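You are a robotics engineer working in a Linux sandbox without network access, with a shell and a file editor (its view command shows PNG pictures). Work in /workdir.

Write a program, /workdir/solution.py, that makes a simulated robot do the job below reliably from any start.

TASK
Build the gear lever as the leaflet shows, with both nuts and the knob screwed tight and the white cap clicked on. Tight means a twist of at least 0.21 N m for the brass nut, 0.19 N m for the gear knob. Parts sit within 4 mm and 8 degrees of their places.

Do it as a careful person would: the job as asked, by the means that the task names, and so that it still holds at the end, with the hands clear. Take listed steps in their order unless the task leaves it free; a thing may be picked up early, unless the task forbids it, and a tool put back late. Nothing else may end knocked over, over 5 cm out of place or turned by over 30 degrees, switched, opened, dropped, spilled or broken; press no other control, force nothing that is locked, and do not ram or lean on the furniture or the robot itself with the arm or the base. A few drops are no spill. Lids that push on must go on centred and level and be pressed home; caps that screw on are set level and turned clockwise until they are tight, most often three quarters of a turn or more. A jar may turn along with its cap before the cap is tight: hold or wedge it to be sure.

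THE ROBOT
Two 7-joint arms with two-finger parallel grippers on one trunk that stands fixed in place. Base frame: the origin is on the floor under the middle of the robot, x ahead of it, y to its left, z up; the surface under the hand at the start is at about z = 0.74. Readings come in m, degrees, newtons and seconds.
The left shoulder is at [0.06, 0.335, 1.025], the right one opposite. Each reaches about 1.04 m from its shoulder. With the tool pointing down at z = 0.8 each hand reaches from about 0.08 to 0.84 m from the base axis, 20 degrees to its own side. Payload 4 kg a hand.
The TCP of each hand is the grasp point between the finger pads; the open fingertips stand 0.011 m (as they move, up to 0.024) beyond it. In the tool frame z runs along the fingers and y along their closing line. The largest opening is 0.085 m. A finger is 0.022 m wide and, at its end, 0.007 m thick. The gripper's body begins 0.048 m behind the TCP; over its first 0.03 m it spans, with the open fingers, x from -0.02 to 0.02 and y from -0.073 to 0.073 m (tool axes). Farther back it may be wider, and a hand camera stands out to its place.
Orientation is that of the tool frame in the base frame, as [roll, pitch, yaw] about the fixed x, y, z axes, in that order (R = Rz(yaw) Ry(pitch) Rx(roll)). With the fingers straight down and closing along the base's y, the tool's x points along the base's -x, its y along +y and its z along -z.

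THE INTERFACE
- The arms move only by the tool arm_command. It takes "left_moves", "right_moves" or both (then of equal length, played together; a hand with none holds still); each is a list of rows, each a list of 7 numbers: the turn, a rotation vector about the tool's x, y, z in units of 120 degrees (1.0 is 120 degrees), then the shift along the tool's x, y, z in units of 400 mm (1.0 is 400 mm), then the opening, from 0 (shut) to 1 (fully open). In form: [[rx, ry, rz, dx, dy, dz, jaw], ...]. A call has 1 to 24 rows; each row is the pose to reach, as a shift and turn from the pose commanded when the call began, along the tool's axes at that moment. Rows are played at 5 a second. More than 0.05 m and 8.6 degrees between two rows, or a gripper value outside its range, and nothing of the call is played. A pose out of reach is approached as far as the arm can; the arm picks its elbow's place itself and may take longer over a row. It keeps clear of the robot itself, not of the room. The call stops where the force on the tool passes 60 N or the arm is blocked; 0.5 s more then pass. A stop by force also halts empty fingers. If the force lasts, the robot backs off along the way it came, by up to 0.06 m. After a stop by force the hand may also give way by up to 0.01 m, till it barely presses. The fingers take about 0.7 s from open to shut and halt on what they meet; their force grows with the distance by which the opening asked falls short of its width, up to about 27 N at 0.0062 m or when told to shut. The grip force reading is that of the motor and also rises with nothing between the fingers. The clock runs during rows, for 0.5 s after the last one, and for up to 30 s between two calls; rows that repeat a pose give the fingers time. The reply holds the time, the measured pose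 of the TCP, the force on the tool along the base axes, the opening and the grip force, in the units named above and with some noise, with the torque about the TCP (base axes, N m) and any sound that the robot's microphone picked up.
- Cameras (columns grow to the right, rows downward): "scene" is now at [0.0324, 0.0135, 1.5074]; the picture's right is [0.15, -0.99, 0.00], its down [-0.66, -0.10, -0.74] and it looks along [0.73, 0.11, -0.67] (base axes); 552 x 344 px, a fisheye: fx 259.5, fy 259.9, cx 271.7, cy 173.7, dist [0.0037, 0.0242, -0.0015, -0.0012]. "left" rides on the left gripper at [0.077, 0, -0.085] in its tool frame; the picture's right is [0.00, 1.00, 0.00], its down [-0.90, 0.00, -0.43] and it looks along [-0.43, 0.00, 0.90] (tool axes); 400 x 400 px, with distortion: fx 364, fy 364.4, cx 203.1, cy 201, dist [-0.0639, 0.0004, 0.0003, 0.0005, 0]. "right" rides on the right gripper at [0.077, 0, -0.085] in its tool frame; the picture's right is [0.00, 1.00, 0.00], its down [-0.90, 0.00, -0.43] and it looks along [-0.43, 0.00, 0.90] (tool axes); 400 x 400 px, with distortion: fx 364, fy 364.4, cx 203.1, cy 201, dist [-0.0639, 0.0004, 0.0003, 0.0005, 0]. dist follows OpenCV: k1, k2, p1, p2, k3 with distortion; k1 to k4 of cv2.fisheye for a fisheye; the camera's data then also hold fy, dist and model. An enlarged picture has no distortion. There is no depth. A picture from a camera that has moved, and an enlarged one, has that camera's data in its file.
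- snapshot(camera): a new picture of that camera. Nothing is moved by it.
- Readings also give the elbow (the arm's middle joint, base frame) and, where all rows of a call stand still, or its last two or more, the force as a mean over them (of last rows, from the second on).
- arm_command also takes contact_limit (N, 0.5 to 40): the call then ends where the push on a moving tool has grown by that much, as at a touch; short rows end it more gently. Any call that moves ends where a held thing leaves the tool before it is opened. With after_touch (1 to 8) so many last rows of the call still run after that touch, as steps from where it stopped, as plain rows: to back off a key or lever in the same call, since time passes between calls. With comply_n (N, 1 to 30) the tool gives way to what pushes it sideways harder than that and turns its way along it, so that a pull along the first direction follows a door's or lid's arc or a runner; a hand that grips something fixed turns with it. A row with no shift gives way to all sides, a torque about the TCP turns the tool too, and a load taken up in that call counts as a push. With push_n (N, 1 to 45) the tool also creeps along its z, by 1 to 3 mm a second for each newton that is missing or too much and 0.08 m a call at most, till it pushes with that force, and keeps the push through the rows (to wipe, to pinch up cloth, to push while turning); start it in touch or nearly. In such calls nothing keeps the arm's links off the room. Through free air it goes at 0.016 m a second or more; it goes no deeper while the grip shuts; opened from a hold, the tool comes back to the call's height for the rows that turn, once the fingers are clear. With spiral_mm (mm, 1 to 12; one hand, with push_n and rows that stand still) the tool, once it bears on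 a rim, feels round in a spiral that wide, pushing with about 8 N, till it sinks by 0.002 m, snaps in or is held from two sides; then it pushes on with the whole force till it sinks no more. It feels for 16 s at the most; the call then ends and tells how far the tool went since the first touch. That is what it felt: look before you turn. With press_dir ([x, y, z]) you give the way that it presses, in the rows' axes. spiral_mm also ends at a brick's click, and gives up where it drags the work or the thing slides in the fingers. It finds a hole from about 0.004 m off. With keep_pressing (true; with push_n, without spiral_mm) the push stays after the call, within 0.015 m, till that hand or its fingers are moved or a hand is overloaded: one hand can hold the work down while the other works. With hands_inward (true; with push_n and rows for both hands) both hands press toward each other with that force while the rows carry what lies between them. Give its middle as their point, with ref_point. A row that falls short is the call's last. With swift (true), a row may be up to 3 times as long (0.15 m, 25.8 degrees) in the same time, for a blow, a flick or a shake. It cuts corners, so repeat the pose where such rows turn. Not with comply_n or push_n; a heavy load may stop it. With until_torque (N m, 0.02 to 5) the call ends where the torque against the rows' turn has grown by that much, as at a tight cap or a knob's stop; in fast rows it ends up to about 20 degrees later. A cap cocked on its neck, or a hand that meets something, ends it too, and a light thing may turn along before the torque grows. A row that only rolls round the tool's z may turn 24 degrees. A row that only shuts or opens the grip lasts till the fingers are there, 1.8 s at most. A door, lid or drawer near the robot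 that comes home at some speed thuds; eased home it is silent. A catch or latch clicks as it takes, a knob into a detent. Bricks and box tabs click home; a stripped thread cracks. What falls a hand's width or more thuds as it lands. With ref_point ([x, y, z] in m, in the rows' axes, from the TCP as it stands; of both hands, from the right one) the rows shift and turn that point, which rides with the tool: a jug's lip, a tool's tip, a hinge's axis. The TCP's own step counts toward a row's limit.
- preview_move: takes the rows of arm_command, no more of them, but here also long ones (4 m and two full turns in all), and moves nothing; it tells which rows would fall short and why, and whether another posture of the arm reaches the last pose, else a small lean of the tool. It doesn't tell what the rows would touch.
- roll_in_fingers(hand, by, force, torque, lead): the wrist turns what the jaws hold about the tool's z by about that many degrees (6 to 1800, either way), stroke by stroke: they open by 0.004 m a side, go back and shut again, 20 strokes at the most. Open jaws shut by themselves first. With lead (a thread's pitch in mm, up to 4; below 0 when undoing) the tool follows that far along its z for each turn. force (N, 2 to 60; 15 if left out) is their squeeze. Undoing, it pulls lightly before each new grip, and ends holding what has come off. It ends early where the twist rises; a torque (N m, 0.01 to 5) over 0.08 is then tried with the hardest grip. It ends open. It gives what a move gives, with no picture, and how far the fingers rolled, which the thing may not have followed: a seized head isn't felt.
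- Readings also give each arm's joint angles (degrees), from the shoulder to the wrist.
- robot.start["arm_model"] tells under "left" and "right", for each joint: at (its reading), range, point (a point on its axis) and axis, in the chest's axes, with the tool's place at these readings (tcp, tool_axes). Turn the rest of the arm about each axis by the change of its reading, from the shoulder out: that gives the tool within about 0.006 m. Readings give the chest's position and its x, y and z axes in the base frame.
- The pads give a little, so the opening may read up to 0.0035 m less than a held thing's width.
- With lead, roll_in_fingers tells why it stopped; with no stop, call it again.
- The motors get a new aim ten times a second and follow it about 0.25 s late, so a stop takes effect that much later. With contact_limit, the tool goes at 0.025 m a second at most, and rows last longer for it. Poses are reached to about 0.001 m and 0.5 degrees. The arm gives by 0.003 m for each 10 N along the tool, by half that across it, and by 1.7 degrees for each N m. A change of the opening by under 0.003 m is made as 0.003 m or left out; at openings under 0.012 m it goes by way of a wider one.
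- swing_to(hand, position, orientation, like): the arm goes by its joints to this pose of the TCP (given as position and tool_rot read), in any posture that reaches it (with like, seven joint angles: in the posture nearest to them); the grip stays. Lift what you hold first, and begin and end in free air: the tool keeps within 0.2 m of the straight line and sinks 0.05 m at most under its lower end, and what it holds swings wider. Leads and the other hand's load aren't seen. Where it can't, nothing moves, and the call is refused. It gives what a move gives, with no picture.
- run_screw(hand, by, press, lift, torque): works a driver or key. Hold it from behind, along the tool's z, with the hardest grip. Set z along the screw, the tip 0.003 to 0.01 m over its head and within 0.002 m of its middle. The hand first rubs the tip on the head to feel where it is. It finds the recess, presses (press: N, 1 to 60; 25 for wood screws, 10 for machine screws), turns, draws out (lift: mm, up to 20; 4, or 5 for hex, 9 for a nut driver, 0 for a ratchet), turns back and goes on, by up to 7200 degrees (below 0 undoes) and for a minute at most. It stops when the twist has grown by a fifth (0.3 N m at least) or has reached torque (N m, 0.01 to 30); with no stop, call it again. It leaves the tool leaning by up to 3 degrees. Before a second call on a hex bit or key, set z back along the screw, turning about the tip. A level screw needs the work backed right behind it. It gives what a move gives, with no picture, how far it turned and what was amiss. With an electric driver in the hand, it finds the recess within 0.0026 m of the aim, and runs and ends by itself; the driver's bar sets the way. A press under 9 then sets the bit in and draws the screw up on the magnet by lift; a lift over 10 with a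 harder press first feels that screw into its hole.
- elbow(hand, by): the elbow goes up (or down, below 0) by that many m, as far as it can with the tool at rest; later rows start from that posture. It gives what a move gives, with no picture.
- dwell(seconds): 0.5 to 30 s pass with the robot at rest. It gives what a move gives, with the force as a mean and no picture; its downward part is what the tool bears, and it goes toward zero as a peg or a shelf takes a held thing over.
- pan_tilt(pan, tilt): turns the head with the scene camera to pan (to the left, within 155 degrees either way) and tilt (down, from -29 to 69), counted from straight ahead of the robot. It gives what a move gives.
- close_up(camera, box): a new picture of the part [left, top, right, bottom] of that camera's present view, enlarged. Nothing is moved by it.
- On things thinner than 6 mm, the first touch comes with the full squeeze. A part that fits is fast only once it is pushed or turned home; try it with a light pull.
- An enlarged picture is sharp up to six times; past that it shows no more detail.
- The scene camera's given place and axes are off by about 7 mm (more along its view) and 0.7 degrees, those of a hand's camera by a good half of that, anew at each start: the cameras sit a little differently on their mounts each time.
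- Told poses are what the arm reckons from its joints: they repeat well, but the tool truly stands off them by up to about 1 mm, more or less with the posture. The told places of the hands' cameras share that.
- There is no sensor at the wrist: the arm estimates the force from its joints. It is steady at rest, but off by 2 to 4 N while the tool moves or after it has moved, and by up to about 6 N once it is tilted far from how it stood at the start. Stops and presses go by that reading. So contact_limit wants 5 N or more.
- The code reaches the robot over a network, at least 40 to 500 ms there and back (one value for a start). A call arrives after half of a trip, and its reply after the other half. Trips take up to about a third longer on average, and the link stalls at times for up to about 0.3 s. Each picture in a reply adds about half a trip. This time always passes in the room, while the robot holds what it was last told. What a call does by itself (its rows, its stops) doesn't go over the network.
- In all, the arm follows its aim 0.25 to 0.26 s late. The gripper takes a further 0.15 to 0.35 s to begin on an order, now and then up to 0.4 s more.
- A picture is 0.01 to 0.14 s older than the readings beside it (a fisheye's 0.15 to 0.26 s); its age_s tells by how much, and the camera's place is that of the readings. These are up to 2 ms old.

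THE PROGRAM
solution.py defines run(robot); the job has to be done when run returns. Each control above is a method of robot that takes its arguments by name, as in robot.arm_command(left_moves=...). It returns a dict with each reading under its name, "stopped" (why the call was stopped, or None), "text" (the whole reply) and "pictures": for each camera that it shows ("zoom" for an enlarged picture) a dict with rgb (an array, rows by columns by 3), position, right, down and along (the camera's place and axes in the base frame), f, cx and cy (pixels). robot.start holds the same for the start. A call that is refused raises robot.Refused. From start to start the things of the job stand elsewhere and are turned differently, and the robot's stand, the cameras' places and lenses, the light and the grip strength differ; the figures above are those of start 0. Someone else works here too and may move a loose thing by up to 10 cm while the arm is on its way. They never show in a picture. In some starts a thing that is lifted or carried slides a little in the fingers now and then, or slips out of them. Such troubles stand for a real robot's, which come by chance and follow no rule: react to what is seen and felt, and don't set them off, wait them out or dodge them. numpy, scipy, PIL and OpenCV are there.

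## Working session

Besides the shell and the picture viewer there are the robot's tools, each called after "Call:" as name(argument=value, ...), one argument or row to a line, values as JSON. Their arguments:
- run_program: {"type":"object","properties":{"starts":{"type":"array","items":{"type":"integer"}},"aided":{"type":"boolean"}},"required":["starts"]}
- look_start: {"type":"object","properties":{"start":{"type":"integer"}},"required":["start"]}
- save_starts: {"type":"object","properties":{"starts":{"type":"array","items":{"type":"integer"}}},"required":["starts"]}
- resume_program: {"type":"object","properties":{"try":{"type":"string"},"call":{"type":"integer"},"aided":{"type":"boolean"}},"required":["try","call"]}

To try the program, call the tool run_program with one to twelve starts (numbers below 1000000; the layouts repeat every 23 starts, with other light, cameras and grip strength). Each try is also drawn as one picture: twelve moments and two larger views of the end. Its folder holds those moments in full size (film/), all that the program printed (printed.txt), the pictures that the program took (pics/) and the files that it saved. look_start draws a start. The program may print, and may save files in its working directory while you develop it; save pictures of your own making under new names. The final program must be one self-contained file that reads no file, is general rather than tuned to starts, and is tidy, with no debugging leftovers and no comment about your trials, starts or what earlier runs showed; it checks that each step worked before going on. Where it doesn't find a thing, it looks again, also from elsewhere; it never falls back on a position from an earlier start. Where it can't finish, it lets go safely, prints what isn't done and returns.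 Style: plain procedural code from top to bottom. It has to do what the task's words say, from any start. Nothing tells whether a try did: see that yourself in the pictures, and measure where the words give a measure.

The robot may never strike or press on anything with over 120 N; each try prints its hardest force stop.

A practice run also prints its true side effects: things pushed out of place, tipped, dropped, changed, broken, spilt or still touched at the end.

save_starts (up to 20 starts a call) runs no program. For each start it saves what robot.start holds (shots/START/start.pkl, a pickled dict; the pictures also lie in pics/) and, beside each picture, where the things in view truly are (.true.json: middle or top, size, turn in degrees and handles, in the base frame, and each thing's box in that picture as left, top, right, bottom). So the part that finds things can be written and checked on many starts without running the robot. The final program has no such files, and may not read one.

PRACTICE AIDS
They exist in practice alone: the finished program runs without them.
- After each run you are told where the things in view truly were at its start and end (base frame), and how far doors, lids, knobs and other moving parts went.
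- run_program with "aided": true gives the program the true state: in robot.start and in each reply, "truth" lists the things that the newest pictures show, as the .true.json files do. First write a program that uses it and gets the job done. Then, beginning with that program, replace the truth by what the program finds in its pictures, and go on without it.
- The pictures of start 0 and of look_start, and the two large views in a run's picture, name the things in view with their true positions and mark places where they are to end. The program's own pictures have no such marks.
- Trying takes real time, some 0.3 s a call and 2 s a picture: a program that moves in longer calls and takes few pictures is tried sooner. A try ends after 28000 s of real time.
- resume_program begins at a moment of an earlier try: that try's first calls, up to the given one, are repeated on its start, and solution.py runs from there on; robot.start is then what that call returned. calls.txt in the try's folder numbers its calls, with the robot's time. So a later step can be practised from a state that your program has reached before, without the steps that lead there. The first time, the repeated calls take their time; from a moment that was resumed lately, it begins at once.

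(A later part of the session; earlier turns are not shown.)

```bash
cd /workdir; cat src/h_grip.py
```

```text
# ---------------------------------------------------------------- choosing grips

# A step of the leaflet, in m: the part and its place along the housing; the height of its foot when it is seated, when
# it is just put on and when it is clear of its guide; and how far it may be left to slide down by itself.
Step = namedtuple('Step', 'name x seated put_on clear slide')
STEPS = [Step(name, *np.array(sizes) / 1000) for name, *sizes in (
    ('cream seat', 0, 38, 38, 46, 0), ('lever', 0, 16, 16, 60, 0), ('blue seat', 0, 55, 55, 173, 55), ('cushion', 0, 72, 72, 173, 55),
    ('spacer', -54, 45, 45, 109, 20), ('spacer', 54, 45, 45, 109, 20), ('plate', 0, 82, 82, 173, 13),
    ('nut', -54, 88, 95.3, 109, 0), ('nut', 54, 88, 95.3, 109, 0), ('boot', 0, 88, 88, 173, 20), ('collar', 0, 120, 120, 173, 20),
    ('spring', 0, 136, 136, 173, 15), ('knob', 0, 155, 164, 173, 0), ('cap', 0, 189, 189, 200, 0))]
# The widest band of each part, where it is gripped: from and to which height it runs, and its width.
BANDS = {name: np.array(sizes) / 1000 for name, *sizes in (
    ('cream seat', 1, 16, 40), ('lever', 58, 138, 11.6), ('blue seat', 1, 16, 40), ('cushion', 1, 8, 38), ('spacer', 1, 36, 16),
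    ('plate', 6, 17, 30), ('nut', 4.7, 14.3, 28), ('boot', 1, 9, 48), ('collar', 12.6, 15.4, 34), ('spring', 0, 18, 17),
    ('knob', 20, 26, 43), ('cap', 0, 9.7, 30))}
# Degrees that a part is turned as it is put in: till the tang meets its slot, or to start the thread.
SWEEPS = {'lever': 180, 'nut': 90, 'knob': 90}
# For the parts that are screwed on: the opening asked of the fingers, and the twist (N m) that counts as tight.
SQUEEZE = {'nut': 0.0, 'knob': 0.0385}
TIGHT = {'nut': 0.23, 'knob': 0.3}
TURNS = np.array([turn('z', -15 * i) for i in range(24)])
# What it costs to set a part down and grip it anew, and to pass it to the other hand.
SET_DOWN, HAND_OVER = 13.0, 26.0


def slant_of(grip):
    """Degrees between a part's axis and the gripper's; a grip is the tool's pose in the part's frame."""
    return lean(-grip[:3, 2])


def grips(name):
    """Grips that pinch a part's band, each after its cost: that of scant contact, or of a long part's pull."""
    if ('grips', name) not in S:
        low, high, across = BANDS[name]
        tip, band, found = fingertip(across), UP * np.linspace(low, high, 60)[:, None], []
        for height in np.linspace(low, high, 2 + max(1, round((high - low) / 0.014)))[1:-1]:
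            for slant in range(-165, 181, 15):
                for bite in (-0.002, 0.0, 0.002, 0.004, 0.006, 0.009):
                    grip = shift(0, 0, height) @ tool_down(0, slant) @ shift(0, 0, bite - tip)
                    x, _, z = carried(inverse(grip), band).T
                    contact = [((abs(x) < 0.011 - slip) & (z < tip - slip) & (z > tip - 0.0375)).mean() * (high - low) for slip in (0.001, 0.003)]
                    gap = gap_to_gripper(across + 0.01, [inverse(grip)], skin_of(SHAPES[name][-1 if name == 'plate' else 0:]))[0]
                    if contact[0] > 0.0015 and gap > 0.003:
                        pull = abs(height - 0.065) / 0.015 * (abs(slant) > 30) + 0.08 / contact[0] if name == 'lever' else 0.0
                        found.append((sum(0.008 / (length + 0.002) for length in contact) + pull, grip))
        S['grips', name] = found
    return S['grips', name]


def open_points(name, clearance):
    """Points on the gripper opened round a part, but as far ahead as its fingers reach when they are shut on it."""
    across = BANDS[name][2]
    return gripper_points(across + 2 * clearance) + UP * (fingertip(across) - fingertip(across + 2 * clearance))


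def place_of(step, foot):
    return S['fixtures']['housing'] @ shift(step.x, 0, foot)


def lookout(pose):
    """A pose from which the camera sees past what the hand holds onto the spot under the given pose."""
    return shift(UP * 0.02 - 0.035 * unit(pose[:3, 0] * [1, 1, 0])) @ pose


def turn_costs(hand, step, foot, grip, sweep, rooms):
    """For each of TURNS of a grip round a part's place: the cost of working there and on clockwise by sweep.

    rooms: a map that the gripper has to clear and a wider one that it had better clear."""
    poses = place_of(step, foot) @ TURNS @ grip
    raised = shift(0, 0, step.clear - foot) @ poses
    near, far = (intrusion(room, poses, open_points(step.name, 0.005)) for room in rooms)
    cost = np.maximum(postures(hand, poses)[0], postures(hand, raised)[0]) + 100 * (near > step.slide) + 30 * np.maximum(near, 0)
    cost += 2 * (far > max(near.min() + 0.012, step.slide)) + slant_of(grip) / (3.0 if sweep else 4.0)
    sight = np.minimum(postures(hand, [lookout(pose) for pose in raised])[0], 4)
    return np.max([np.roll(cost, -i) for i in range(sweep // 15 + 1)], 0) + sight


def detour(name, grip):
    """The cost of getting on with a grip that doesn't serve to put the part in."""
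    if name != 'lever' and slant_of(grip) < 53 and carried(grip, open_points(name, 0.005))[:, 2].min() > -0.002:
        return SET_DOWN + slant_of(grip) / 30
    return HAND_OVER + 100 * (slant_of(grip) < 70)


def onward_costs(hand, step, rooms):
    """All grips round a part, and for each the cost of getting the part to its place with this hand."""
    costs = []
    for cost, grip in grips(step.name):
        direct = np.full(len(TURNS), np.inf)
        if slant_of(grip) < 35:
            direct = turn_costs(hand, step, step.put_on, grip, SWEEPS.get(step.name, 0), rooms)
            direct = np.minimum(direct, np.roll(direct, len(TURNS) // 2) if step.name == 'plate' else direct.min())
        costs.append(cost + np.minimum(direct, detour(step.name, grip)))
    return np.concatenate([TURNS @ grip for _, grip in grips(step.name)]), np.concatenate(costs)


def choose_pick(part, step):
    """The best way to pick up a loose part: the hand, the part's pose, the grip and the fingers' clearance."""
    name, pose = part
    others, heights = relief(part), relief()
    rooms = padded(others, 3), padded(others, 8)
    offers = {hand: onward_costs(hand, step, rooms) for hand in SIDE}
    every_grip = offers['left'][0]
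    best = (100.0,)
    for pose in (pose, flipped(name, pose))[:1 + (name in TWO_WAY)]:
        poses = pose @ every_grip
        tilt = lean(-poses[:, :3, 2])
        usable = np.flatnonzero((tilt < 80) & (np.abs(poses[:, 2, 1]) < 0.55))
        poses = poses[usable]
        costs = np.array([offers[hand][1][usable] + np.maximum(*(postures(hand, shift(0, 0, z) @ poses)[0] for z in (0, 0.06)))
                          for hand in SIDE]) + (tilt[usable] / 35) ** 2 + 6 * np.abs(poses[:, 2, 1])
        costs += [tried_before(hand, poses) for hand in SIDE]
        for clearance, margin, penalty in ((0.009, 5, 0), (0.007, 3, 1), (0.005, 2, 3), (0.004, 1, 6), (0.003, 0, 14), (0.003, -2, 30), (0.002, -4, 50)):
            room, order = padded(heights, margin), np.argsort(costs.min(0))
            for batch in np.array_split(order, len(order) // 100 + 1):
                batch = batch[costs[:, batch].min(0) + penalty < best[0]]
                clear = batch[intrusion(room, poses[batch], open_points(name, clearance)) < 0] if len(batch) else batch
                if len(clear):
                    i = clear[0]
                    best = costs[:, i].min() + penalty, list(SIDE)[costs[:, i].argmin()], pose, every_grip[usable[i]], clearance
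    if len(best) == 1:
        raise RuntimeError(f'there is no room to grip the {name}')
    return best[1:]


def tried_before(hand, poses):
    """A cost for tool poses that are like those at which this hand failed to grip."""
    cost = np.zeros(len(poses))
    for side, pose in S['failed']:
        alike = (np.abs(poses[:, :3, 1] @ pose[:3, 1]) > 0.9) & (np.linalg.norm(poses[:, :3, 3] - pose[:3, 3], axis=1) < 0.015)
        cost += 6 * alike * (side == hand)
    return cost


# ---------------------------------------------------------------- picking up and passing on

def holds(hand, name):
    """Whether the fingers stand as far apart as this part's band keeps them; the boot gives way."""
    return -0.004 - 0.007 * (name == 'boot') < width(hand) - BANDS[name][2] < 0.003


def rise(hand, by):
    glide(hand, shift(0, 0, by) @ tool(hand), 0.02)


def part_views(hand, name, pose):
    """Sharp views of a part in front of a hand."""
    focus = carried(pose, UP * 0.04) if name == 'lever' else centre(name, pose)
    return [look(hand, focus, 0.075)] + [look(hand, centre(name, pose), 0.19) for _ in range(name in KEYED)]


def pinched(name, grip):
    """The point of a part's axis that lies between the pads."""
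    low, high, across = BANDS[name]
    return UP * np.clip(carried(grip, UP * (fingertip(across) - 0.006))[2], low, high)


def body(name):
    """A part's solids as they are matched with pictures: without the lever's tang, whose spin is not known."""
    return SHAPES[name][:1 if name == 'lever' else None]


def measure_grip(hand):
    """Makes sure that a hand still holds its part, and measures how that sits in the fingers; gives how well it shows."""
    name, held = S['held'][hand]
    if not holds(hand, name):
        raise RuntimeError(f'the {name} slipped out of the fingers')
    guess, pivot = tool(hand) @ held, pinched(name, inverse(held))
    views = part_views(hand, name, guess)
    pose, score = fit(body(name), guess, views, (2, 1, 0.1, 0.3, 0.3, 2), 1.5, tool(hand), pivot)
    slides = [(0, 0, 0), (0, 0, 0.004)] + [(tilt, x, z) for tilt in (0, -8, 8, -20, 20, -40, 40) for x in (0, -0.005, 0.005) for z in (0, 0.008)]
    for i, (tilt, x, z) in enumerate(slides):
        if i < 2 or score < 0.5:
            slid = guess @ shift(pivot) @ turn(held[1, :3], tilt) @ shift(-pivot)
            slid = fit(body(name), shift(tool(hand)[:3, :3] @ [x, 0, z]) @ slid, views, (5, 1, 5, 2, 15, 5), 5.0 if i == 1 else 2.0, tool(hand), pivot)
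            pose, score = slid if slid[1] > score + 0.03 else (pose, score)
    S['held'][hand] = name, inverse(tool(hand)) @ pose
    return score


def take(hand, name, pose, grip, clearance, way):
    """Looks at a part, comes at it along a way and shuts the fingers on it; backs off where that fails."""
    across = BANDS[name][2]
    back = max(0.05, 0.035 + ((carried(pose, skin_of(SHAPES[name])) - carried(pose, pinched(name, grip))) @ -way).max() * (slant_of(grip) < 35))
    S['opening'][hand] = across + 2 * clearance
    travel(hand, within_reach(hand, shift(-back * way) @ pose @ grip))
    pose, score = fit(body(name), pose, part_views(hand, name, pose), (4, 4, 0.1, 1, 1, 2), 3.0, pivot=pinched(name, grip))
    if score < 0.32 - 0.05 * S['troubles']:
        raise RuntimeError(f'the {name} is no longer where it was')
    goal = pose @ grip
    settle(hand, shift((0.02 - back) * way) @ goal)
    short = feel(hand, goal)
    if short < 0.004:
        if short:
            glide(hand, shift(-0.001 * way) @ tool(hand))
        jaws(hand, 0.0)
    if short >= 0.004 or not holds(hand, name):
        S['failed'].append((hand, goal))
        jaws(hand, across + 2 * clearance)
        glide(hand, shift(-back * way) @ goal, 0.02)
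        raise RuntimeError(f'the fingers missed the {name}')
    S['held'][hand] = name, inverse(tool(hand)) @ pose


def pick_up(part, step):
    hand, pose, grip, clearance = choose_pick(part, step)
    closing = (pose @ grip)[:3, 1]
    take(hand, part[0], pose, grip, clearance, unit(closing * closing[2] - UP))
    S['parts'] = [other for other in S['parts'] if other is not part]
    rise(hand, 0.045)


def let_go(hand, clearance=0.005):
    name, held = S['held'].pop(hand)
    jaws(hand, BANDS[name][2] + 2 * clearance)
    return name, tool(hand) @ held


def set_down(hand, attitude=np.eye(4)):
    """Stands a held part on the free table in front of the boards, where either hand can reach it."""
    name, held = S['held'][hand]
    attitude = placed(attitude, np.zeros(3)) @ shift(-middle_of(name))
    skin = carried(attitude, skin_of(SHAPES[name]))
    spots = grid((0.36, -0.12), (0.47, 0.13), 0.04, TABLE - skin[:, 2].min())
    poses = np.concatenate([shift(spot) @ TURNS[::2] @ attitude @ inverse(held) for spot in spots])
    points, heights = hand_points(hand), relief()
    lowest = intrusion(heights, poses, open_points(name, 0.005)) + 0.001
    cost, angles = postures(hand, poses)
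    cost += postures(hand, shift(0, 0, 0.07) @ poses)[0] + np.abs(angles - joints(hand)).max(1) / 100 + 300 * np.maximum(lowest, 0)
    cost += np.repeat(10 * np.linalg.norm(spots[:, :2] - [0.42, 0], axis=1) + 50 * (padded(heights, 60)[map_cells(spots)] > TABLE + 0.061), 12)
    cost += 100 * np.maximum(0, intrusion(padded(heights, 15), poses, points) - 0.02)
    goal = shift(0, 0, max(-0.001, lowest[cost.argmin()])) @ poses[cost.argmin()]
    travel(hand, shift(0, 0, 0.025) @ goal)
    feel(hand, goal, 8)
    S['parts'].insert(0, let_go(hand))
    rise(hand, 0.06)


def choose_meeting(giver, step):
    """How to pass a part on: the giver's tool pose, and the taker's grip."""
    taker, (name, held), heights = OTHER[giver], S['held'][giver], relief()
    offers, costs = onward_costs(taker, step, (padded(heights, 3), padded(heights, 8)))
    order = np.argsort(costs)[:(costs < 100).sum()]
    options = []
    for batch in np.array_split(order, len(order) // 48 + 1):
        gaps = np.minimum(*(gap_to_gripper(BANDS[name][2] + 0.01, held @ offers[batch], open_points(name, c)[::2]) for c in (0, 0.007)))
        gaps = np.maximum(gaps, np.minimum(0.003, gap_to_gripper(BANDS[name][2], held @ offers[batch], open_points(name, 0)[::2])))
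        options += [(costs[i] + 0.02 / gap, offers[i]) for i, gap in zip(batch, gaps) if gap > 0.002]
        if len(options) > 60:
            break
    attitudes = np.concatenate([turn('z', azimuth) @ turn('y', tilt) @ TURNS for tilt in (0, 30, 60, 90) for azimuth in range(0, 360, 45 if tilt else 360)])
    stands = shift(0.44, 0.0, 0.96) @ attitudes @ shift(-pinched(name, inverse(held)))
    room, away = padded(heights, 20), shift(0, 0, -0.12)
    given = stands @ inverse(held)
    strain = postures(giver, given)[0] + postures(giver, given @ away)[0] + lean(stands[:, :3, 2]) / (10 if name == 'lever' else 60)
    strain += 12 * np.maximum(given[:, 2, 2] + 0.2, 0)
    stands, given, strain = (v[np.argsort(strain)[:150]] for v in (stands, given, strain))
    strain += 100 * (intrusion(room, given, hand_points(giver)) > 0)
    best = (100.0,)
    for cost, grip in options:
        taken = stands @ grip
        total = cost + strain + postures(taker, taken)[0] + postures(taker, taken @ away)[0] + 100 * (taken[:, 2, 2] > 0.01)
        total += np.maximum(0, 10 * SIDE[taker] * taken[:, 1, 2]) + np.maximum(0, 10 * SIDE[giver] * given[:, 1, 2])
        if total.min() < best[0]:
            best = total.min(), given[total.argmin()], grip
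    if len(best) == 1:
        raise RuntimeError(f'there is no way to pass the {name} on')
    return best[1:]


def hand_over(giver, step):
    taker = OTHER[giver]
    given, grip = choose_meeting(giver, step)
    travel(giver, given)
    measure_grip(giver)
    name, held = S['held'][giver]
    pose = tool(giver) @ held
    take(taker, name, pose, grip, 0.007, (pose @ grip)[:3, 2])
    let_go(giver)
    glide(giver, tool(giver) @ shift(0, 0, -0.12), 0.02)
```

```bash
cd /workdir; cat src/e_room.py src/g_look.py
```

```text
# ---------------------------------------------------------------- room for the gripper

MAP_CORNER = np.array([0.1, -1.0])
MAP_CELLS = (1050, 2000)
# The left arm: its shoulder, the lengths of upper arm, forearm and hand, and the joints' ranges. The right one mirrors it.
SHOULDER = np.array([0.06, 0.335, 1.025])
LINKS = (0.4207, 0.3143, 0.3095)
RANGES = np.array([175, 126, 175, 145, 175, 117, 175])


def gripper_points(opening):
    """Points on the gripper's skin in the tool frame, closest together on the fingers."""
    key = 'gripper', round(opening * 2000)
    if key not in S:
        points = []
        for i, (middle, half, spacing) in enumerate(zip(*gripper_boxes(opening), (4, 5, 7, 9, 10, 15, 12, 20, 30))):
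            cube = np.stack(np.meshgrid(*[np.linspace(-1, 1, int(2000 * h / spacing) + 2) for h in half]), -1).reshape(-1, 3)
            skin = middle + half * cube[np.abs(cube).max(1) == 1]
            points += [skin, skin * [1, -1, 1]] if i < 4 else [skin]
        S[key] = np.concatenate(points).astype(np.float32)
    return S[key]


def hand_points(hand):
    """Points on a gripper as it stands and on what it holds, in its tool frame."""
    points = gripper_points(max(S['opening'][hand], width(hand)))[::3]
    if hand in S['held']:
        name, grip = S['held'][hand]
        points = np.r_[points, carried(grip, skin_of(SHAPES[name])[::5])]
    return points


def map_cells(points):
    return tuple(np.clip((points[..., k] - MAP_CORNER[k]) * 1000, 0, MAP_CELLS[k] - 1).astype(np.int32) for k in (0, 1))


def right_wall():
    """The y of the wall beyond the shirts, which lie next to the right board; till that is found, it is taken to be near."""
    return min([pose[1, 3] for name, pose in S['fixtures'].items() if 'board' in name] + [-0.2]) - 0.46


def relief(without=None, hand=None):
    """A map, in cells of 1 mm, of how high the known things stand: all but one part, and with one hand."""
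    things = [*S['fixtures'].items(), *(part for part in S['parts'] if part is not without)]
    points = [carried(pose, np.r_[solid['skin'], solid['edges'][:, 0]] + solid['at']) for name, pose in things for solid in SHAPES[name]]
    points = np.concatenate(points + [carried(tool(hand), hand_points(hand)) if hand else np.zeros((0, 3))])
    heights = np.full(MAP_CELLS, TABLE, np.float32)
    np.maximum.at(heights, map_cells(points), points[:, 2].astype(np.float32))
    behind = S['fixtures']['leaflet'][0, 3] + 0.16 if 'leaflet' in S['fixtures'] else 0.95
    row, column = map_cells(np.array([behind, right_wall()]))
    heights[row:], heights[:, :column] = 2.0, 2.0
    return cv2.morphologyEx(heights, cv2.MORPH_CLOSE, np.ones((5, 5)))


def padded(heights, margin):
    """The map with everything wider by margin (mm) and a little higher; narrower if it is below zero."""
    brush = cv2.getStructuringElement(cv2.MORPH_ELLIPSE if margin < 6 else cv2.MORPH_RECT, (2 * abs(margin) + 1,) * 2)
    return (cv2.dilate if margin > 0 else cv2.erode)(heights, brush) + np.float32(margin / 1000 if margin > 6 else min(margin, 3) / 2000)


def intrusion(heights, poses, points):
    """For each tool pose: how far it would have to rise for these points to clear the map."""
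    poses = np.asarray(poses, np.float32)
    world = points.astype(np.float32) @ poses[:, :3, :3].transpose(0, 2, 1) + poses[:, None, :3, 3]
    return (heights[map_cells(world)] - world[..., 2]).max(1)


def gap_to_gripper(opening, poses, points):
    """For each tool pose, given in another gripper's frame: how far these points stay from that gripper."""
    poses = np.asarray(poses, np.float32)
    x, y, z = np.moveaxis(points @ poses[:, :3, :3].transpose(0, 2, 1) + poses[:, None, :3, 3], 2, 0)
    gap = np.full(len(poses), np.inf)
    for m, h in zip(*np.float32(gripper_boxes(opening))):
        outside = np.maximum(np.maximum(abs(x - m[0]) - h[0], abs(abs(y) - m[1]) - h[1]), abs(z - m[2]) - h[2])
        gap = np.minimum(gap, outside.min(1))
    return gap


def postures(hand, poses):
    """For each tool pose: how awkward it is for the arm (over 100: out of reach), and the arm's joint angles.

    The arm picks its elbow's place itself, so a pose has to suit it with the elbow in, up and out."""
    upper, fore, _ = LINKS
    mirror = np.array([1.0, SIDE[hand], 1.0])
    x, z, position = (np.asarray(poses)[:, None, :3, k] * mirror for k in (0, 2, 3))
    reach = position - LINKS[2] * z - SHOULDER
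    span = np.linalg.norm(reach, axis=-1, keepdims=True)
    along = reach / span
    above = unit(UP - along * along[..., 2:])
    swivel = np.radians([[-10.0], [8.0], [30.0]])
    foot = np.clip((upper ** 2 - fore ** 2 + span ** 2) / (2 * span), -upper, upper)
    elbow = foot * along + np.sqrt(upper ** 2 - foot ** 2) * (np.cos(swivel) * above + np.sin(swivel) * np.cross(above, along))
    ex, ey, ez = np.eye(3)
    angles = []
    for link in (unit(elbow), unit(reach - elbow), z + 0 * elbow):
        a = np.arctan2((link * ey).sum(-1), (link * ex).sum(-1))[..., None]
        b = np.arccos(np.clip((link * ez).sum(-1), -1, 1))[..., None]
        ex, ey = np.cos(a) * ex + np.sin(a) * ey, np.cos(a) * ey - np.sin(a) * ex
        ex, ez = np.cos(b) * ex - np.sin(b) * ez, link
        angles += [a, b]
    angles = np.degrees(np.concatenate(angles + [np.arctan2(-(x * ey).sum(-1), -(x * ex).sum(-1))[..., None]], -1))
    slack = ([150, 120, 150, 140, 140, 114, 162] - np.abs(angles[:, 1])).min(1)
    bend, span = angles[..., 5].min(1), span[:, 0, 0]
    to_wall = SIDE[hand] * (SHOULDER[1] + elbow[:, 2, 1]) - right_wall()
    strain = np.array([1 - slack / 25, (35 - bend) / 12, (span - 0.68) / 0.023, (0.15 - to_wall) / 0.04])
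    beyond = (slack < 0) | (bend < 16) | (span > 0.726) | (span < 0.3) | (to_wall < 0.08)
    return (np.clip(strain, 0, 2) ** 2).sum(0) + 100 * beyond, angles[:, 1] * [-1, 1, 1, 1, 1, 1, 1]


def chain(angles):
    """For rows of joint angles of a left arm: the joints' axes, and a point on each of them, the TCP last."""
    ex, ey, ez = np.eye(3)[:, None] + np.zeros((len(angles), 3))
    angles = np.radians(angles * [-1, 1, 1, 1, 1, 1, 1]).T[..., None]
    axes, points = [-ez], [SHOULDER + 0 * ez]
    for length, a, b in zip(LINKS, angles[0::2], angles[1::2]):
        ex, ey = np.cos(a) * ex + np.sin(a) * ey, np.cos(a) * ey - np.sin(a) * ex
        ex, ez = np.cos(b) * ex - np.sin(b) * ez, np.cos(b) * ez + np.sin(b) * ex
        axes += [ey, ez]
        points += [points[-1], points[-1] + length * ez]
    return np.stack(axes, 1), np.stack(points, 1)


def elbow_sag(points):
    """For the joints' points of chain: by how many degrees the elbow has rolled from the top of its circle, and how far (m) it is below that."""
    along = unit(points[:, 4] - SHOULDER)
    spoke = points[:, 2] - SHOULDER
    spoke = spoke - along * (spoke * along).sum(1, keepdims=True)
    top = unit(UP - along * along[:, 2:]) * np.linalg.norm(spoke, axis=1, keepdims=True)
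    return np.degrees(np.arccos(np.clip((unit(spoke) * unit(top)).sum(1), -1, 1))), (top - spoke)[:, 2]


def joint_strain(hand, ways):
    """How awkward each list of tool poses is for the arm, which follows it with the least motion of its joints."""
    rows = max(map(len, ways))
    poses = np.array([[tool(hand)] + way + way[-1:] * (rows - len(way)) for way in ways])
    turns = poses[:, 1:, :3, :3] @ poses[:, :-1, :3, :3].transpose(0, 1, 3, 2)
    moves = np.c_[np.diff(poses[..., :3, 3], axis=1), Rotation.from_matrix(turns.reshape(-1, 3, 3)).as_rotvec().reshape(len(ways), rows, 3)]
    moves *= [1, SIDE[hand], 1, SIDE[hand], 1, SIDE[hand]]
    angles, strain = np.tile(joints(hand), (len(ways), 1)), np.zeros(len(ways))
    for i in range(rows):
        change = 0.0
        for _ in range(2):
            axes, points = chain(angles + change / 2)
            J = np.c_[np.cross(axes, points[:, -1:] - points), axes]
            change = np.degrees(J @ np.linalg.solve(J.transpose(0, 2, 1) @ J + 1e-5 * np.eye(6), moves[:, i, :, None]))[..., 0]
        angles = angles + change
        trouble = [1 - (RANGES - np.abs(angles)).min(1) / 8, (22 - np.abs(angles[:, 5])) / 8, (12 - angles[:, 3]) / 4, (elbow_sag(points)[0] - 35) / 12,
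                   (right_wall() + 0.14 - SIDE[hand] * points[:, 2, 1]) / 0.02, np.abs(change).max(1) / 12 - 1]
        strain += (np.clip(trouble, 0, 5) ** 2).sum(0) * (i < np.array([len(way) + 3 for way in ways]))
    return strain


# ---------------------------------------------------------------- looking

def zoom(hand, box):
    """A view of a part of a hand camera's field."""
    picture = call('close_up', camera=hand, box=[int(edge) for edge in box])['pictures']['zoom']
    return {'hand': hand, 'rgb': picture['rgb'], 'f': picture['f'], 'centre': np.array([picture['cx'], picture['cy']]),
            'told': told_camera(picture), 'grippers': [(tool(side), width(side)) for side in SIDE]}


def look(hand, target, size):
    """An enlarged view, about size wide, of a point that the hand's camera faces."""
    x, y, z = carried(inverse(camera({'hand': hand, 'told': tool(hand) @ LENS})), target)
    half = np.clip(182 * size / z, 34, 200)
    u, v = np.clip(200 + 364 * np.array([x, y]) / z * (1 - 0.064 * (x * x + y * y) / z ** 2), half, 400 - half)
    return zoom(hand, [u - half, v - half, u + half, v + half]) | {'distance': z}


def overview(hand):
    """The whole field of a hand's camera at twice its sharpness, joined from four enlarged views."""
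    quarters = [zoom(hand, [u, v, u + 210, v + 210]) for v in (0, 190) for u in (0, 190)]
    joined, filled = np.zeros((756, 756, 3), np.float32), np.zeros((756, 756), bool)
    for quarter in quarters:
        scale = quarters[0]['f'] / quarter['f']
        warp = np.c_[scale * np.eye(2), 378 - scale * quarter['centre']]
        new = cv2.warpAffine(quarter['rgb'], warp, (756, 756), borderMode=cv2.BORDER_REPLICATE).astype(np.float32)
        own = cv2.warpAffine(np.ones(quarter['rgb'].shape[:2], np.uint8), warp, (756, 756), flags=cv2.INTER_NEAREST) > 0
        if (own & filled).any():
            new *= joined[own & filled].mean() / new[own & filled].mean()
        joined[own | ~filled] = new[own | ~filled]
        filled |= own
    return quarters[0] | {'rgb': np.clip(joined, 0, 255).astype(np.uint8), 'centre': np.array([378.0, 378.0]), 'distance': 0.45}


def survey(hand, nearer=0.0):
    """Overviews of a hand's side of the table."""
    views = []
    for x, y in ((0.68, 0.42), (0.59, 0.3), (0.68, 0.17), (0.59, 0.04)):
        attitude = tool_down(0, 25.5)
        station = np.array([x - nearer, y * SIDE[hand], TABLE + 0.45])
        travel(hand, placed(attitude, station - attitude[:3, :3] @ LENS[:3, 3]))
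        views.append(overview(hand))
    return views


def sight_from(azimuth, slant):
    return (turn('z', azimuth) @ turn('y', slant))[:3, 2]


def toward_shoulder(hand, point):
    return np.degrees(np.arctan2(SHOULDER[1] * SIDE[hand] - point[1], SHOULDER[0] - point[0]))


def open_first(sights, points, without=None):
    """The sights, with those last along which known things hide some of these points."""
    heights = relief(without)
    rays = points[:, None] + np.array(sights)[:, None, None] * np.arange(0.008, 0.2, 0.002)[:, None]
    hidden = ((heights[map_cells(rays)] > rays[..., 2]).sum(2) > 3).mean(1)
    return [sights[i] for i in np.argsort(np.maximum(hidden, 0.15), kind='stable')]


def look_round(hand, target, size, sights, many):
    """Views of a point along the first few sights that are within the hand's reach; these are used up."""
    views, clear = [], padded(relief(hand=OTHER[hand]), 22)
    ranges = np.repeat(max(0.26 if S['held'] else 0.2, 1.4 * size) + np.array([0, 0.05, 0.12]), 12)
    while sights and len(views) < many:
        sight = sights.pop(0)
        poses = [shift(target + sight * distance) @ turn(swing(UP, -sight)) @ turn('z', 30 * i) @ inverse(LENS) for i, distance in enumerate(ranges)]
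        cost, angles = postures(hand, poses)
        cost += 15 * ranges + np.abs(angles - joints(hand)).max(1) / 100 + np.abs(angles[:, 6]) / 200
        cost += 100 * (intrusion(clear, poses, hand_points(hand)) > 0)
        if cost.min() < 100:
            with suppress(RuntimeError):
                travel(hand, poses[cost.argmin()])
                views.append(look(hand, target, size))
    return views


def calibrate(hand):
    """Measures how a hand's camera sits on its mount, from views of the housing with the wrist turned."""
    pose, views = S['fixtures']['housing'], []
    target = pose[:3, 3] + UP * 0.05
    for roll, tilt, distance in ((0, 35, 0.22), (-100, 20, 0.27), (100, 20, 0.27), (0, 50, 0.4)):
        attitude = tool_down(toward_shoulder(hand, target) + 180, tilt) @ turn('z', roll * SIDE[hand])
        travel(hand, within_reach(hand, placed(attitude, target - carried(attitude @ LENS, UP * distance))))
        views.append(look(hand, target, 0.2))
    for reach in (10.0, 3.0):
        pose, score = fit(SHAPES['housing'], pose, views, (10, 10, 0.02, 0.01, 0.01, 5), reach, mount=hand)
    if score < 0.3:
        S['mount'][hand] = np.zeros(6)
        del S['fixtures']['housing']
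        raise RuntimeError('the housing is not where it seemed to be')
    S['fixtures']['housing'] = pose


def nearer_hand(point):
    return 'left' if point[1] > 0 else 'right'


def sharpened(name, guess, views):
    """The pose close to a guess at which a part's contours best meet edges."""
    middle = centre(name, guess)
    attitudes = [turn(way, 1.5 if name in KEYED else 7) @ shift(-middle) @ guess for way in np.mgrid[-1:2, -1:2, -1:2].reshape(3, -1).T]
    return (guesses(name, attitudes, middle + 0.0013 * np.mgrid[-3:4, -3:4, -3:4].reshape(3, -1).T, views, 0.0008, 1) + [guess])[0]


def refind(part, views):
    """The best score and pose of a loose part that lies near its last known place, in any attitude."""
    name, (x, y, _) = part[0], centre(*part)
    reach = 0.036 if name == 'lever' else 0.018
    poses = candidates(name, free_spots((x - reach, y - reach), (x + reach, y + reach)), views, 6) + [part[1]]
    offers = [judged(name, pose, views) for pose in poses]
    for _ in range(3):
        offers = sorted(offers + [judged(name, sharpened(name, pose, views), views, 1.0) for pose in poses], key=lambda offer: -offer[0])
        poses = [pose for _, pose in offers[:3]]
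    return offers[0][0], tidied(name, offers[0][1])


def close_look(part):
    """The score and pose of a loose part from close by; one that shows poorly is looked at from more sides."""
    name, target = part[0], centre(*part)
    hand, size = nearer_hand(target), 0.19 if name in KEYED else 0.09
    sights = [sight_from(toward_shoulder(hand, target) + side, slant) for side, slant in
              ((-65, 38), (0, 12), (65, 38), (0, 42), (-30, 30), (30, 30), (-120, 22), (120, 22), (-90, 20), (90, 20), (0, 25))]
    sights = open_first(sights, np.maximum(carried(part[1], flesh(name)), [0, -9, target[2]]), part)
    S['opening'][hand] = FULL_OPENING
    views = look_round(hand, target, size, sights, 3)
    score, pose = refind(part, views)
    if 0.15 < score < 0.48:
        score, pose = refind((name, pose), views + look_round(hand, centre(name, pose), size, sights, 3))
    return score, pose


def tidied(name, pose):
    """A part's pose with its y level if it is round, and flat on the table, a board or its rails if it nearly is."""
    if name in TWO_WAY and pose[2, 2] < 0:
        pose = flipped(name, pose)
    if name != 'plate':
        pose = placed(turn('z', np.degrees(np.arctan2(pose[1, 2], pose[0, 2]))) @ turn('y', lean(pose[:3, 2])), pose[:3, 3])
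    floor = min(TABLE + np.array([0, 0.01, 0.018]), key=lambda z: abs(z - pose[2, 3]))
    if lean(pose[:3, 2]) < 3.5 and abs(floor - pose[2, 3]) < 0.003:
        pose = placed(turn('z', heading(pose)), np.r_[centre(name, pose)[:2], floor])
    return pose
```

```bash
cd /workdir; cat src/b_shapes.py
```

```text
# ---------------------------------------------------------------- shapes

def distance_table(polygon):
    """A lookup table of the signed distance to a polygon, negative inside."""
    low, high = polygon.min(0) - 0.003, polygon.max(0) + 0.003
    cell = max(0.0002, (high - low).max() / 400)
    mask = np.zeros(np.ceil((high - low) / cell).astype(int)[::-1] + 1, np.uint8)
    cv2.fillPoly(mask, [np.round((polygon - low) / cell * 16).astype(np.int32)], 1, shift=4)
    table = cv2.distanceTransform(1 - mask, cv2.DIST_L2, 5) - cv2.distanceTransform(mask, cv2.DIST_L2, 5) + mask
    return low, cell, table * np.float32(cell)


def counterclockwise(points):
    x, y = points.T
    return points if x @ np.roll(y, -1) > y @ np.roll(x, -1) else points[::-1]


def along_edge(a, b, spacing):
    n = max(1, round(np.linalg.norm(b - a) / spacing))
    return a + (b - a) * ((np.arange(n) + 0.5) / n)[:, None]


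def grid(low, high, pitch, z=TABLE):
    x, y = np.meshgrid(np.arange(low[0], high[0], pitch), np.arange(low[1], high[1], pitch))
    return np.c_[x.ravel(), y.ravel(), np.full(x.size, z)]


def spokes(radius, spacing):
    angle = np.linspace(0, 2 * np.pi, max(10, int(2 * np.pi * radius / spacing)), endpoint=False)
    return np.c_[np.cos(angle), np.sin(angle), 0 * angle]


def lathe(profile, x=0, y=0):
    """A solid of revolution from its closed outline of (radius, height).

    A solid lists its edge points, each with its direction and the normals of its two faces,
    points on its skin, and a distance table."""
    outline = counterclockwise(np.array(profile, float) / 1000)
    run = unit(np.roll(outline, -1, 0) - outline)
    normal = np.c_[run[:, 1], -run[:, 0]]
    edges, flanks, skin = [], [], []
    for i, (r, z) in enumerate(outline):
        following = outline[(i + 1) % len(outline)]
        if r > 0:
            out = spokes(r, 0.0012)
            faces = [out * normal[k, 0] + UP * normal[k, 1] for k in (i - 1, i)]
            edges.append(np.stack([out * r + UP * z, np.cross(UP, out)] + faces, 1))
        if normal[i, 0] > 1e-3:
            flanks += [[*point, *normal[i]] for point in along_edge(outline[i], following, 0.0012)]
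        if normal[i, 0] > -1e-3:
            skin += [spokes(a, 0.004) * a + UP * b for a, b in along_edge(outline[i], following, 0.004)]
    return {'at': np.array([x, y, 0]) / 1000, 'edges': np.concatenate(edges), 'flanks': np.array(flanks),
            'skin': np.concatenate(skin), 'table': distance_table(np.where(outline[:, :1] > 0, outline, outline - [0.003, 0]))}


def prism(corners, foot, top, spacing=1.2):
    """An upright solid from its ground plan and two heights."""
    outline = counterclockwise(np.array(corners, float) / 1000)
    low, high = (np.c_[outline, np.full(len(outline), z / 1000)] for z in (foot, top))
    normal = np.cross(unit(np.roll(low, -1, 0) - low), UP)
    edges = []
    for i in range(len(low)):
        for a, b, face in ((high[i - 1], high[i], UP), (low[i - 1], low[i], -UP), (low[i], high[i], normal[i])):
            edges += [[point, unit(b - a), face, normal[i - 1]] for point in along_edge(a, b, spacing / 1000)]
    solid = {'at': np.zeros(3), 'span': (foot / 1000, top / 1000), 'edges': np.array(edges), 'table': distance_table(outline)}
    face = grid(outline.min(0), outline.max(0), 0.004, top / 1000)
    return solid | {'skin': np.r_[solid['edges'][::2, 0], face[depth([solid], face) <= 0]]}


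def box(length, width, foot, top, x=0, y=0, spacing=1.2):
    return prism([(x + a * length / 2, y + b * width / 2) for a, b in ((-1, -1), (1, -1), (1, 1), (-1, 1))], foot, top, spacing)


def peg(radius, foot, top, x, y):
    return lathe([(0, foot), (radius, foot), (radius, top), (0, top)], x, y)


def arc(x, y, radius, first, last):
    return [(x + radius * np.cos(a), y + radius * np.sin(a)) for a in np.radians(np.linspace(first, last, 9))]


def doubled(half):
    """A whole outline from its half, by a half turn."""
    return np.r_[half, -np.array(half)]


def make_shapes():
    """The solids of every thing, with its foot at the origin as it stands when built in."""
    seat = [(9, 0), (19, 0), (20, 1), (20, 16), (19, 17), (16.3, 17), (15.2, 15.8), (14.2, 11.7), (12.2, 8), (9, 4.8)]
    ball = [(15 * np.sin(a), 39.5 - 15 * np.cos(a)) for a in np.radians(np.linspace(20, 157, 13))]
    shaft = lathe([(0, 25.4)] + ball + [(5.8, 138), (5, 138.5), (5, 151.2), (4.2, 152), (0, 152)])
    blade = prism([(-5, 0), (5, 0), (7, 2), (7, 28), (-7, 28), (-7, 2)], -3, 3, 0.6)
    tang = box(14, 6, 0, 26) | {'edges': blade['edges'][..., [0, 2, 1]]}
    stud = [(0, 16), (10.9, 16), (10.9, 44.2), (10.1, 45), (3.95, 45), (3.95, 103.2), (3.15, 104), (0, 104)]
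    flange = doubled(arc(54, 0, 15, -66, 66) + [(22.3, 29.6)] + arc(0, 42, 10, 38, 142) + [(-22.3, 29.6)])
    board = box(240, 230, 0, 10, spacing=3)
    return {
        'housing': [box(180, 120, 0, 12, spacing=3), prism(flange, 12, 16, 2), box(51.8, 51.8, 16, 38),
                    lathe([(20.3, 38), (24.35, 38), (24.35, 41), (21.5, 41), (20.3, 40)]), box(14.6, 6.6, 37.9, 38.01),
                    lathe(stud, -54), lathe(stud, 54), peg(4.6, 16, 19.8, 0, -42), peg(4.6, 16, 19.8, 0, 42)],
        'first board': [board, box(25, 17, 10, 30, -80, 74), box(7, 51, 10, 18, 6.5, 68), box(7, 51, 10, 18, 70.5, 68)]
                       + [peg(r, 10, 22, x, y) for r, x, y in ((3, -25, -3.5), (3, 65, -3.5), (4.5, -75, -70), (5.5, 0, -70), (5.5, 75, -70))],
        'second board': [board] + [peg(r, 10, 22, x, y) for r, x, y in ((4, -40, 77), (11.5, -75, 4), (4.5, 5, -1),
                                                                        (5.3, 75, -75), (3, -80, -75), (3, -10, -75))],
        'tray': [box(310, 390, 0, 40, spacing=4), lathe([(0, 40), (115, 40), (40, 150), (0, 150)])],
        'shirts': [box(286, 350, 0, 30, spacing=6)],
        'leaflet': [box(420, 300, -3, 0, y=150, spacing=4), box(420, 300, -100, -3, y=150, spacing=9)],
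        'cream seat': [lathe(seat)],
        'lever': [shaft, tang],
        'blue seat': [lathe([(r, 17 - z) for r, z in seat])],
        'cushion': [lathe([(8, 0), (18, 0), (19, 1), (19, 8), (18, 9), (8, 9), (6.5, 7.5), (6.5, 1.5)])],
        'spacer': [lathe([(5.3, 0), (7.4, 0), (8, 0.6), (8, 36.4), (7.4, 37), (5.3, 37), (4.5, 36.2), (4.5, 0.8)])],
        'plate': [prism(doubled(arc(54, 0, 12, -75, 75) + arc(0, 0, 26, 75, 105)), 0, 6),
                  lathe([(9, 6), (15, 6), (15, 17), (9, 17)]), peg(4.7, 5.9, 6.01, -54, 0), peg(4.7, 5.9, 6.01, 54, 0)],
        'nut': [lathe([(5, 0), (9, 0), (9, 4), (13.3, 4), (14, 4.7), (14, 14.3), (13.3, 15), (5, 15), (4.3, 14.3), (4.3, 0.7)])],
        'boot': [lathe([(15.5, 0), (23, 0), (24, 1), (24, 9), (18.5, 12.4), (21.3, 16), (14.8, 20), (17.2, 23.5), (10.5, 27),
                        (11, 28), (11, 31), (10, 32), (6.8, 32), (6.8, 20), (15.5, 11)])],
        'collar': [lathe([(6.5, 0), (10, 0), (10, 12), (16.4, 12), (17, 12.6), (17, 15.4), (16.4, 16), (6.5, 16)])],
        'spring': [lathe([(6.7, 0), (8.5, 0), (8.5, 18), (6.7, 18)])],
        'knob': [lathe([(5.3, 0), (12, 0), (13, 1), (14.5, 6), (19.3, 14), (21.5, 20), (21.5, 26), (20, 30), (17.3, 33.5),
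                        (15.5, 34), (6, 34), (6, 39), (5, 40), (0, 40), (0, 15), (5.3, 15)])],
        'cap': [lathe([(7.3, 0), (15, 0), (15, 9.7), (13.7, 11), (0, 11), (0, 6.5), (6.2, 6.5), (6.2, 1.1)])]}


def skin_of(solids):
    return np.concatenate([solid['skin'] + solid['at'] for solid in solids])


def middle_of(name):
    """The middle of a part's height on its axis."""
    return UP * max(solid['edges'][:, 0, 2].max() for solid in SHAPES[name]) / 2


def centre(name, pose):
    return carried(pose, middle_of(name))


def flipped(name, pose):
    return pose @ shift(2 * middle_of(name)) @ turn('x', 180)


def depth(solids, points):
    """The signed distance of points from a set of solids, negative inside."""
    result = np.full(points.shape[:-1], np.inf)
    for solid in solids:
        low, cell, table = solid['table']
        x, y, z = np.moveaxis(points - solid['at'], -1, 0)
        a, b = (x, y) if 'span' in solid else (np.hypot(x, y), z)
        a, b = (a - low[0]) / cell, (b - low[1]) / cell
        column, row = np.clip(a, 0, table.shape[1] - 1), np.clip(b, 0, table.shape[0] - 1)
        d = table[(row + 0.5).astype(int), (column + 0.5).astype(int)] + cell * np.maximum(abs(a - column), abs(b - row))
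        if 'span' in solid:
            d = np.maximum(d, np.maximum(solid['span'][0] - z, z - solid['span'][1]))
        result = np.minimum(result, d)
    return result


def contours(solids, eye, thin=1, others=()):
    """The edges that eye sees: points, their directions, and which of them lie on an outline."""
    found = []
    for solid in solids:
        e = eye - solid['at']
        point, run, face, next_face = np.moveaxis(solid['edges'][::thin], 1, 0)
        first, second = ((e - point) * face).sum(1) > 0, ((e - point) * next_face).sum(1) > 0
        keep = (first != second) | (first & second & ((face * next_face).sum(1) < 0.78))
        found.append((point[keep] + solid['at'], run[keep], (first != second)[keep]))
        if 'flanks' in solid:
            r, z, nr, nz = solid['flanks'][::thin].T
            cosine = (nr * r - nz * (e[2] - z)) / (nr * max(np.hypot(e[0], e[1]), 1e-9))
            r, z, nr, nz, cosine = (v[np.abs(cosine) < 1, None] for v in (r, z, nr, nz, cosine))
            for way in (-1, 1):
                angle = np.arctan2(e[1], e[0]) + way * np.arccos(cosine)
                out = np.c_[np.cos(angle), np.sin(angle), 0 * angle]
                found.append((solid['at'] + out * r + UP * z, UP * nr - out * nz, np.ones(len(r), bool)))
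    points, runs, rims = (np.concatenate(column) for column in zip(*found))
    sight = unit(eye - points)
    steps = np.cumsum(np.minimum(0.0006 * 1.2 ** np.arange(32), 0.006))[::thin, None]
    clear = depth([*solids, *others], points[:, None] + sight[:, None] * steps).min(1) > -0.0002
    clear &= np.abs((sight * runs).sum(1)) < 0.95
    return points[clear], runs[clear], rims[clear]


def fingertip(opening):
    """How far the fingertips stand beyond the TCP."""
    return np.sqrt(0.05715 ** 2 - (opening / 2 - 0.0052) ** 2) - 0.0324


def gripper_boxes(opening):
    """Middles and half sizes of boxes round the gripper's +y half in the tool frame, the finger's three first."""
    y, tip = opening * 500, fingertip(opening) * 1000
    spans = np.array([[(-11, 11), (y, y + 7.5), (tip - 37.5, tip)],
                      [(-7.5, 7.5), (y, y + 13.5), (tip - 45, tip - 6)],
                      [(-13.5, 13.5), (y, y + 31), (tip - 55, tip - 39)],
                      [(-19.5, 19.5), (max(y / 2, 7), 63 + y / 3.5), (-95, tip - 52)],
                      [(-20, 20), (-40, 40), (-100, -48)],
                      [(-62, 38), (-38, 38), (-130, -80)],
                      [(30, 97), (-16, 16), (-120, -84)],
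                      [(-45, 82), (-45, 45), (-175, -130)],
                      [(-48, 48), (-48, 48), (-340, -175)]]) / 1000
    return spans.mean(2), (spans[..., 1] - spans[..., 0]) / 2
```

```bash
cd /workdir; ls runs/023_start4 | head -30; grep -n "STEP\|twists\|PRINT" runs/023_start5/log.txt | cut -c1-260 | head -60
```

```text
calls.txt
film
film.png
fits
log.txt
pics
printed.txt
solution.py
state0.pkl
state1.pkl
state10.pkl
state11.pkl
state12.pkl
state13.pkl
state2.pkl
state3.pkl
state4.pkl
state5.pkl
state6.pkl
state7.pkl
state8.pkl
state9.pkl
stock173.pkl
stock1936.pkl
stock260.pkl
stock530.pkl
stock66.pkl
stock669.pkl
8:  69   96 STEP 0 cream seat cpu 140
28: 101  175 STEP 1 lever cpu 145
53: 156  273 STEP 2 blue seat cpu 152
74: 190  327 STEP 3 cushion cpu 155
93: 221  379 STEP 4 spacer cpu 158
112: 252  429 STEP 5 spacer cpu 161
136: 286  492 STEP 6 plate cpu 164
155: 317  540 STEP 7 nut cpu 170
180: 472  847   twists 0.01 0.03 0.03 -0.01 0.06 0.01 0.00 0.01 0.01 0.06 0.02 0.04 0.01 0.02 0.01 0.01 0.05 0.10 0.03 0.00 -0.05 -0.17 0.17 0.27 0.07 0.38 0.09 0.16 0.21 0.10 0.33 0.21 0.23 w 0.0279
182: 473  847 STEP 8 nut cpu 175
205: 613 1104   twists 0.16 -0.11 0.01 0.03 -0.03 -0.01 0.01 0.10 0.05 -0.06 0.12 -0.05 0.01 -0.01 0.03 0.01 0.11 0.05 -0.07 0.05 -0.01 -0.08 0.06 0.24 0.16 0.14 0.27 0.13 0.25 0.12 0.32 0.13 0.35 w 0.0279
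207: 614 1104 STEP 9 boot cpu 183
230: 647 1163 STEP 10 collar cpu 192
236: 665 1194 PRINT Trouble: the fingers missed the collar.
262: 747 1311 STEP 11 spring cpu 229
288: 778 1392 PRINT Trouble: the spring does not go in.
308: 792 1440 PRINT Trouble: the spring does not go in.
321: 807 1456 STEP 12 knob cpu 237
345: 899 1682   twists 0.03 -0.01 -0.03 -0.07 -0.05 -0.05 -0.07 0.00 0.03 -0.06 -0.10 0.48 0.49 0.41 w 0.0432
347: 900 1682 STEP 13 cap cpu 245
351: 909 1702 PRINT Trouble: there is no room to grip the cap.
353: 916 1719 PRINT Trouble: there is no room to grip the cap.
355: 923 1736 PRINT Trouble: there is no room to grip the cap.
358: 931 1754 PRINT Trouble: there is no room to grip the cap.
360: 938 1770 PRINT Trouble: there is no room to grip the cap.
362: 945 1787 PRINT Trouble: there is no room to grip the cap.
365: 953 1805 PRINT Trouble: there is no room to grip the cap.
367: 960 1822 PRINT Trouble: there is no room to grip the cap.
368: 960 1822 PRINT Given up, as it went wrong again and again. Not done: cap.
```

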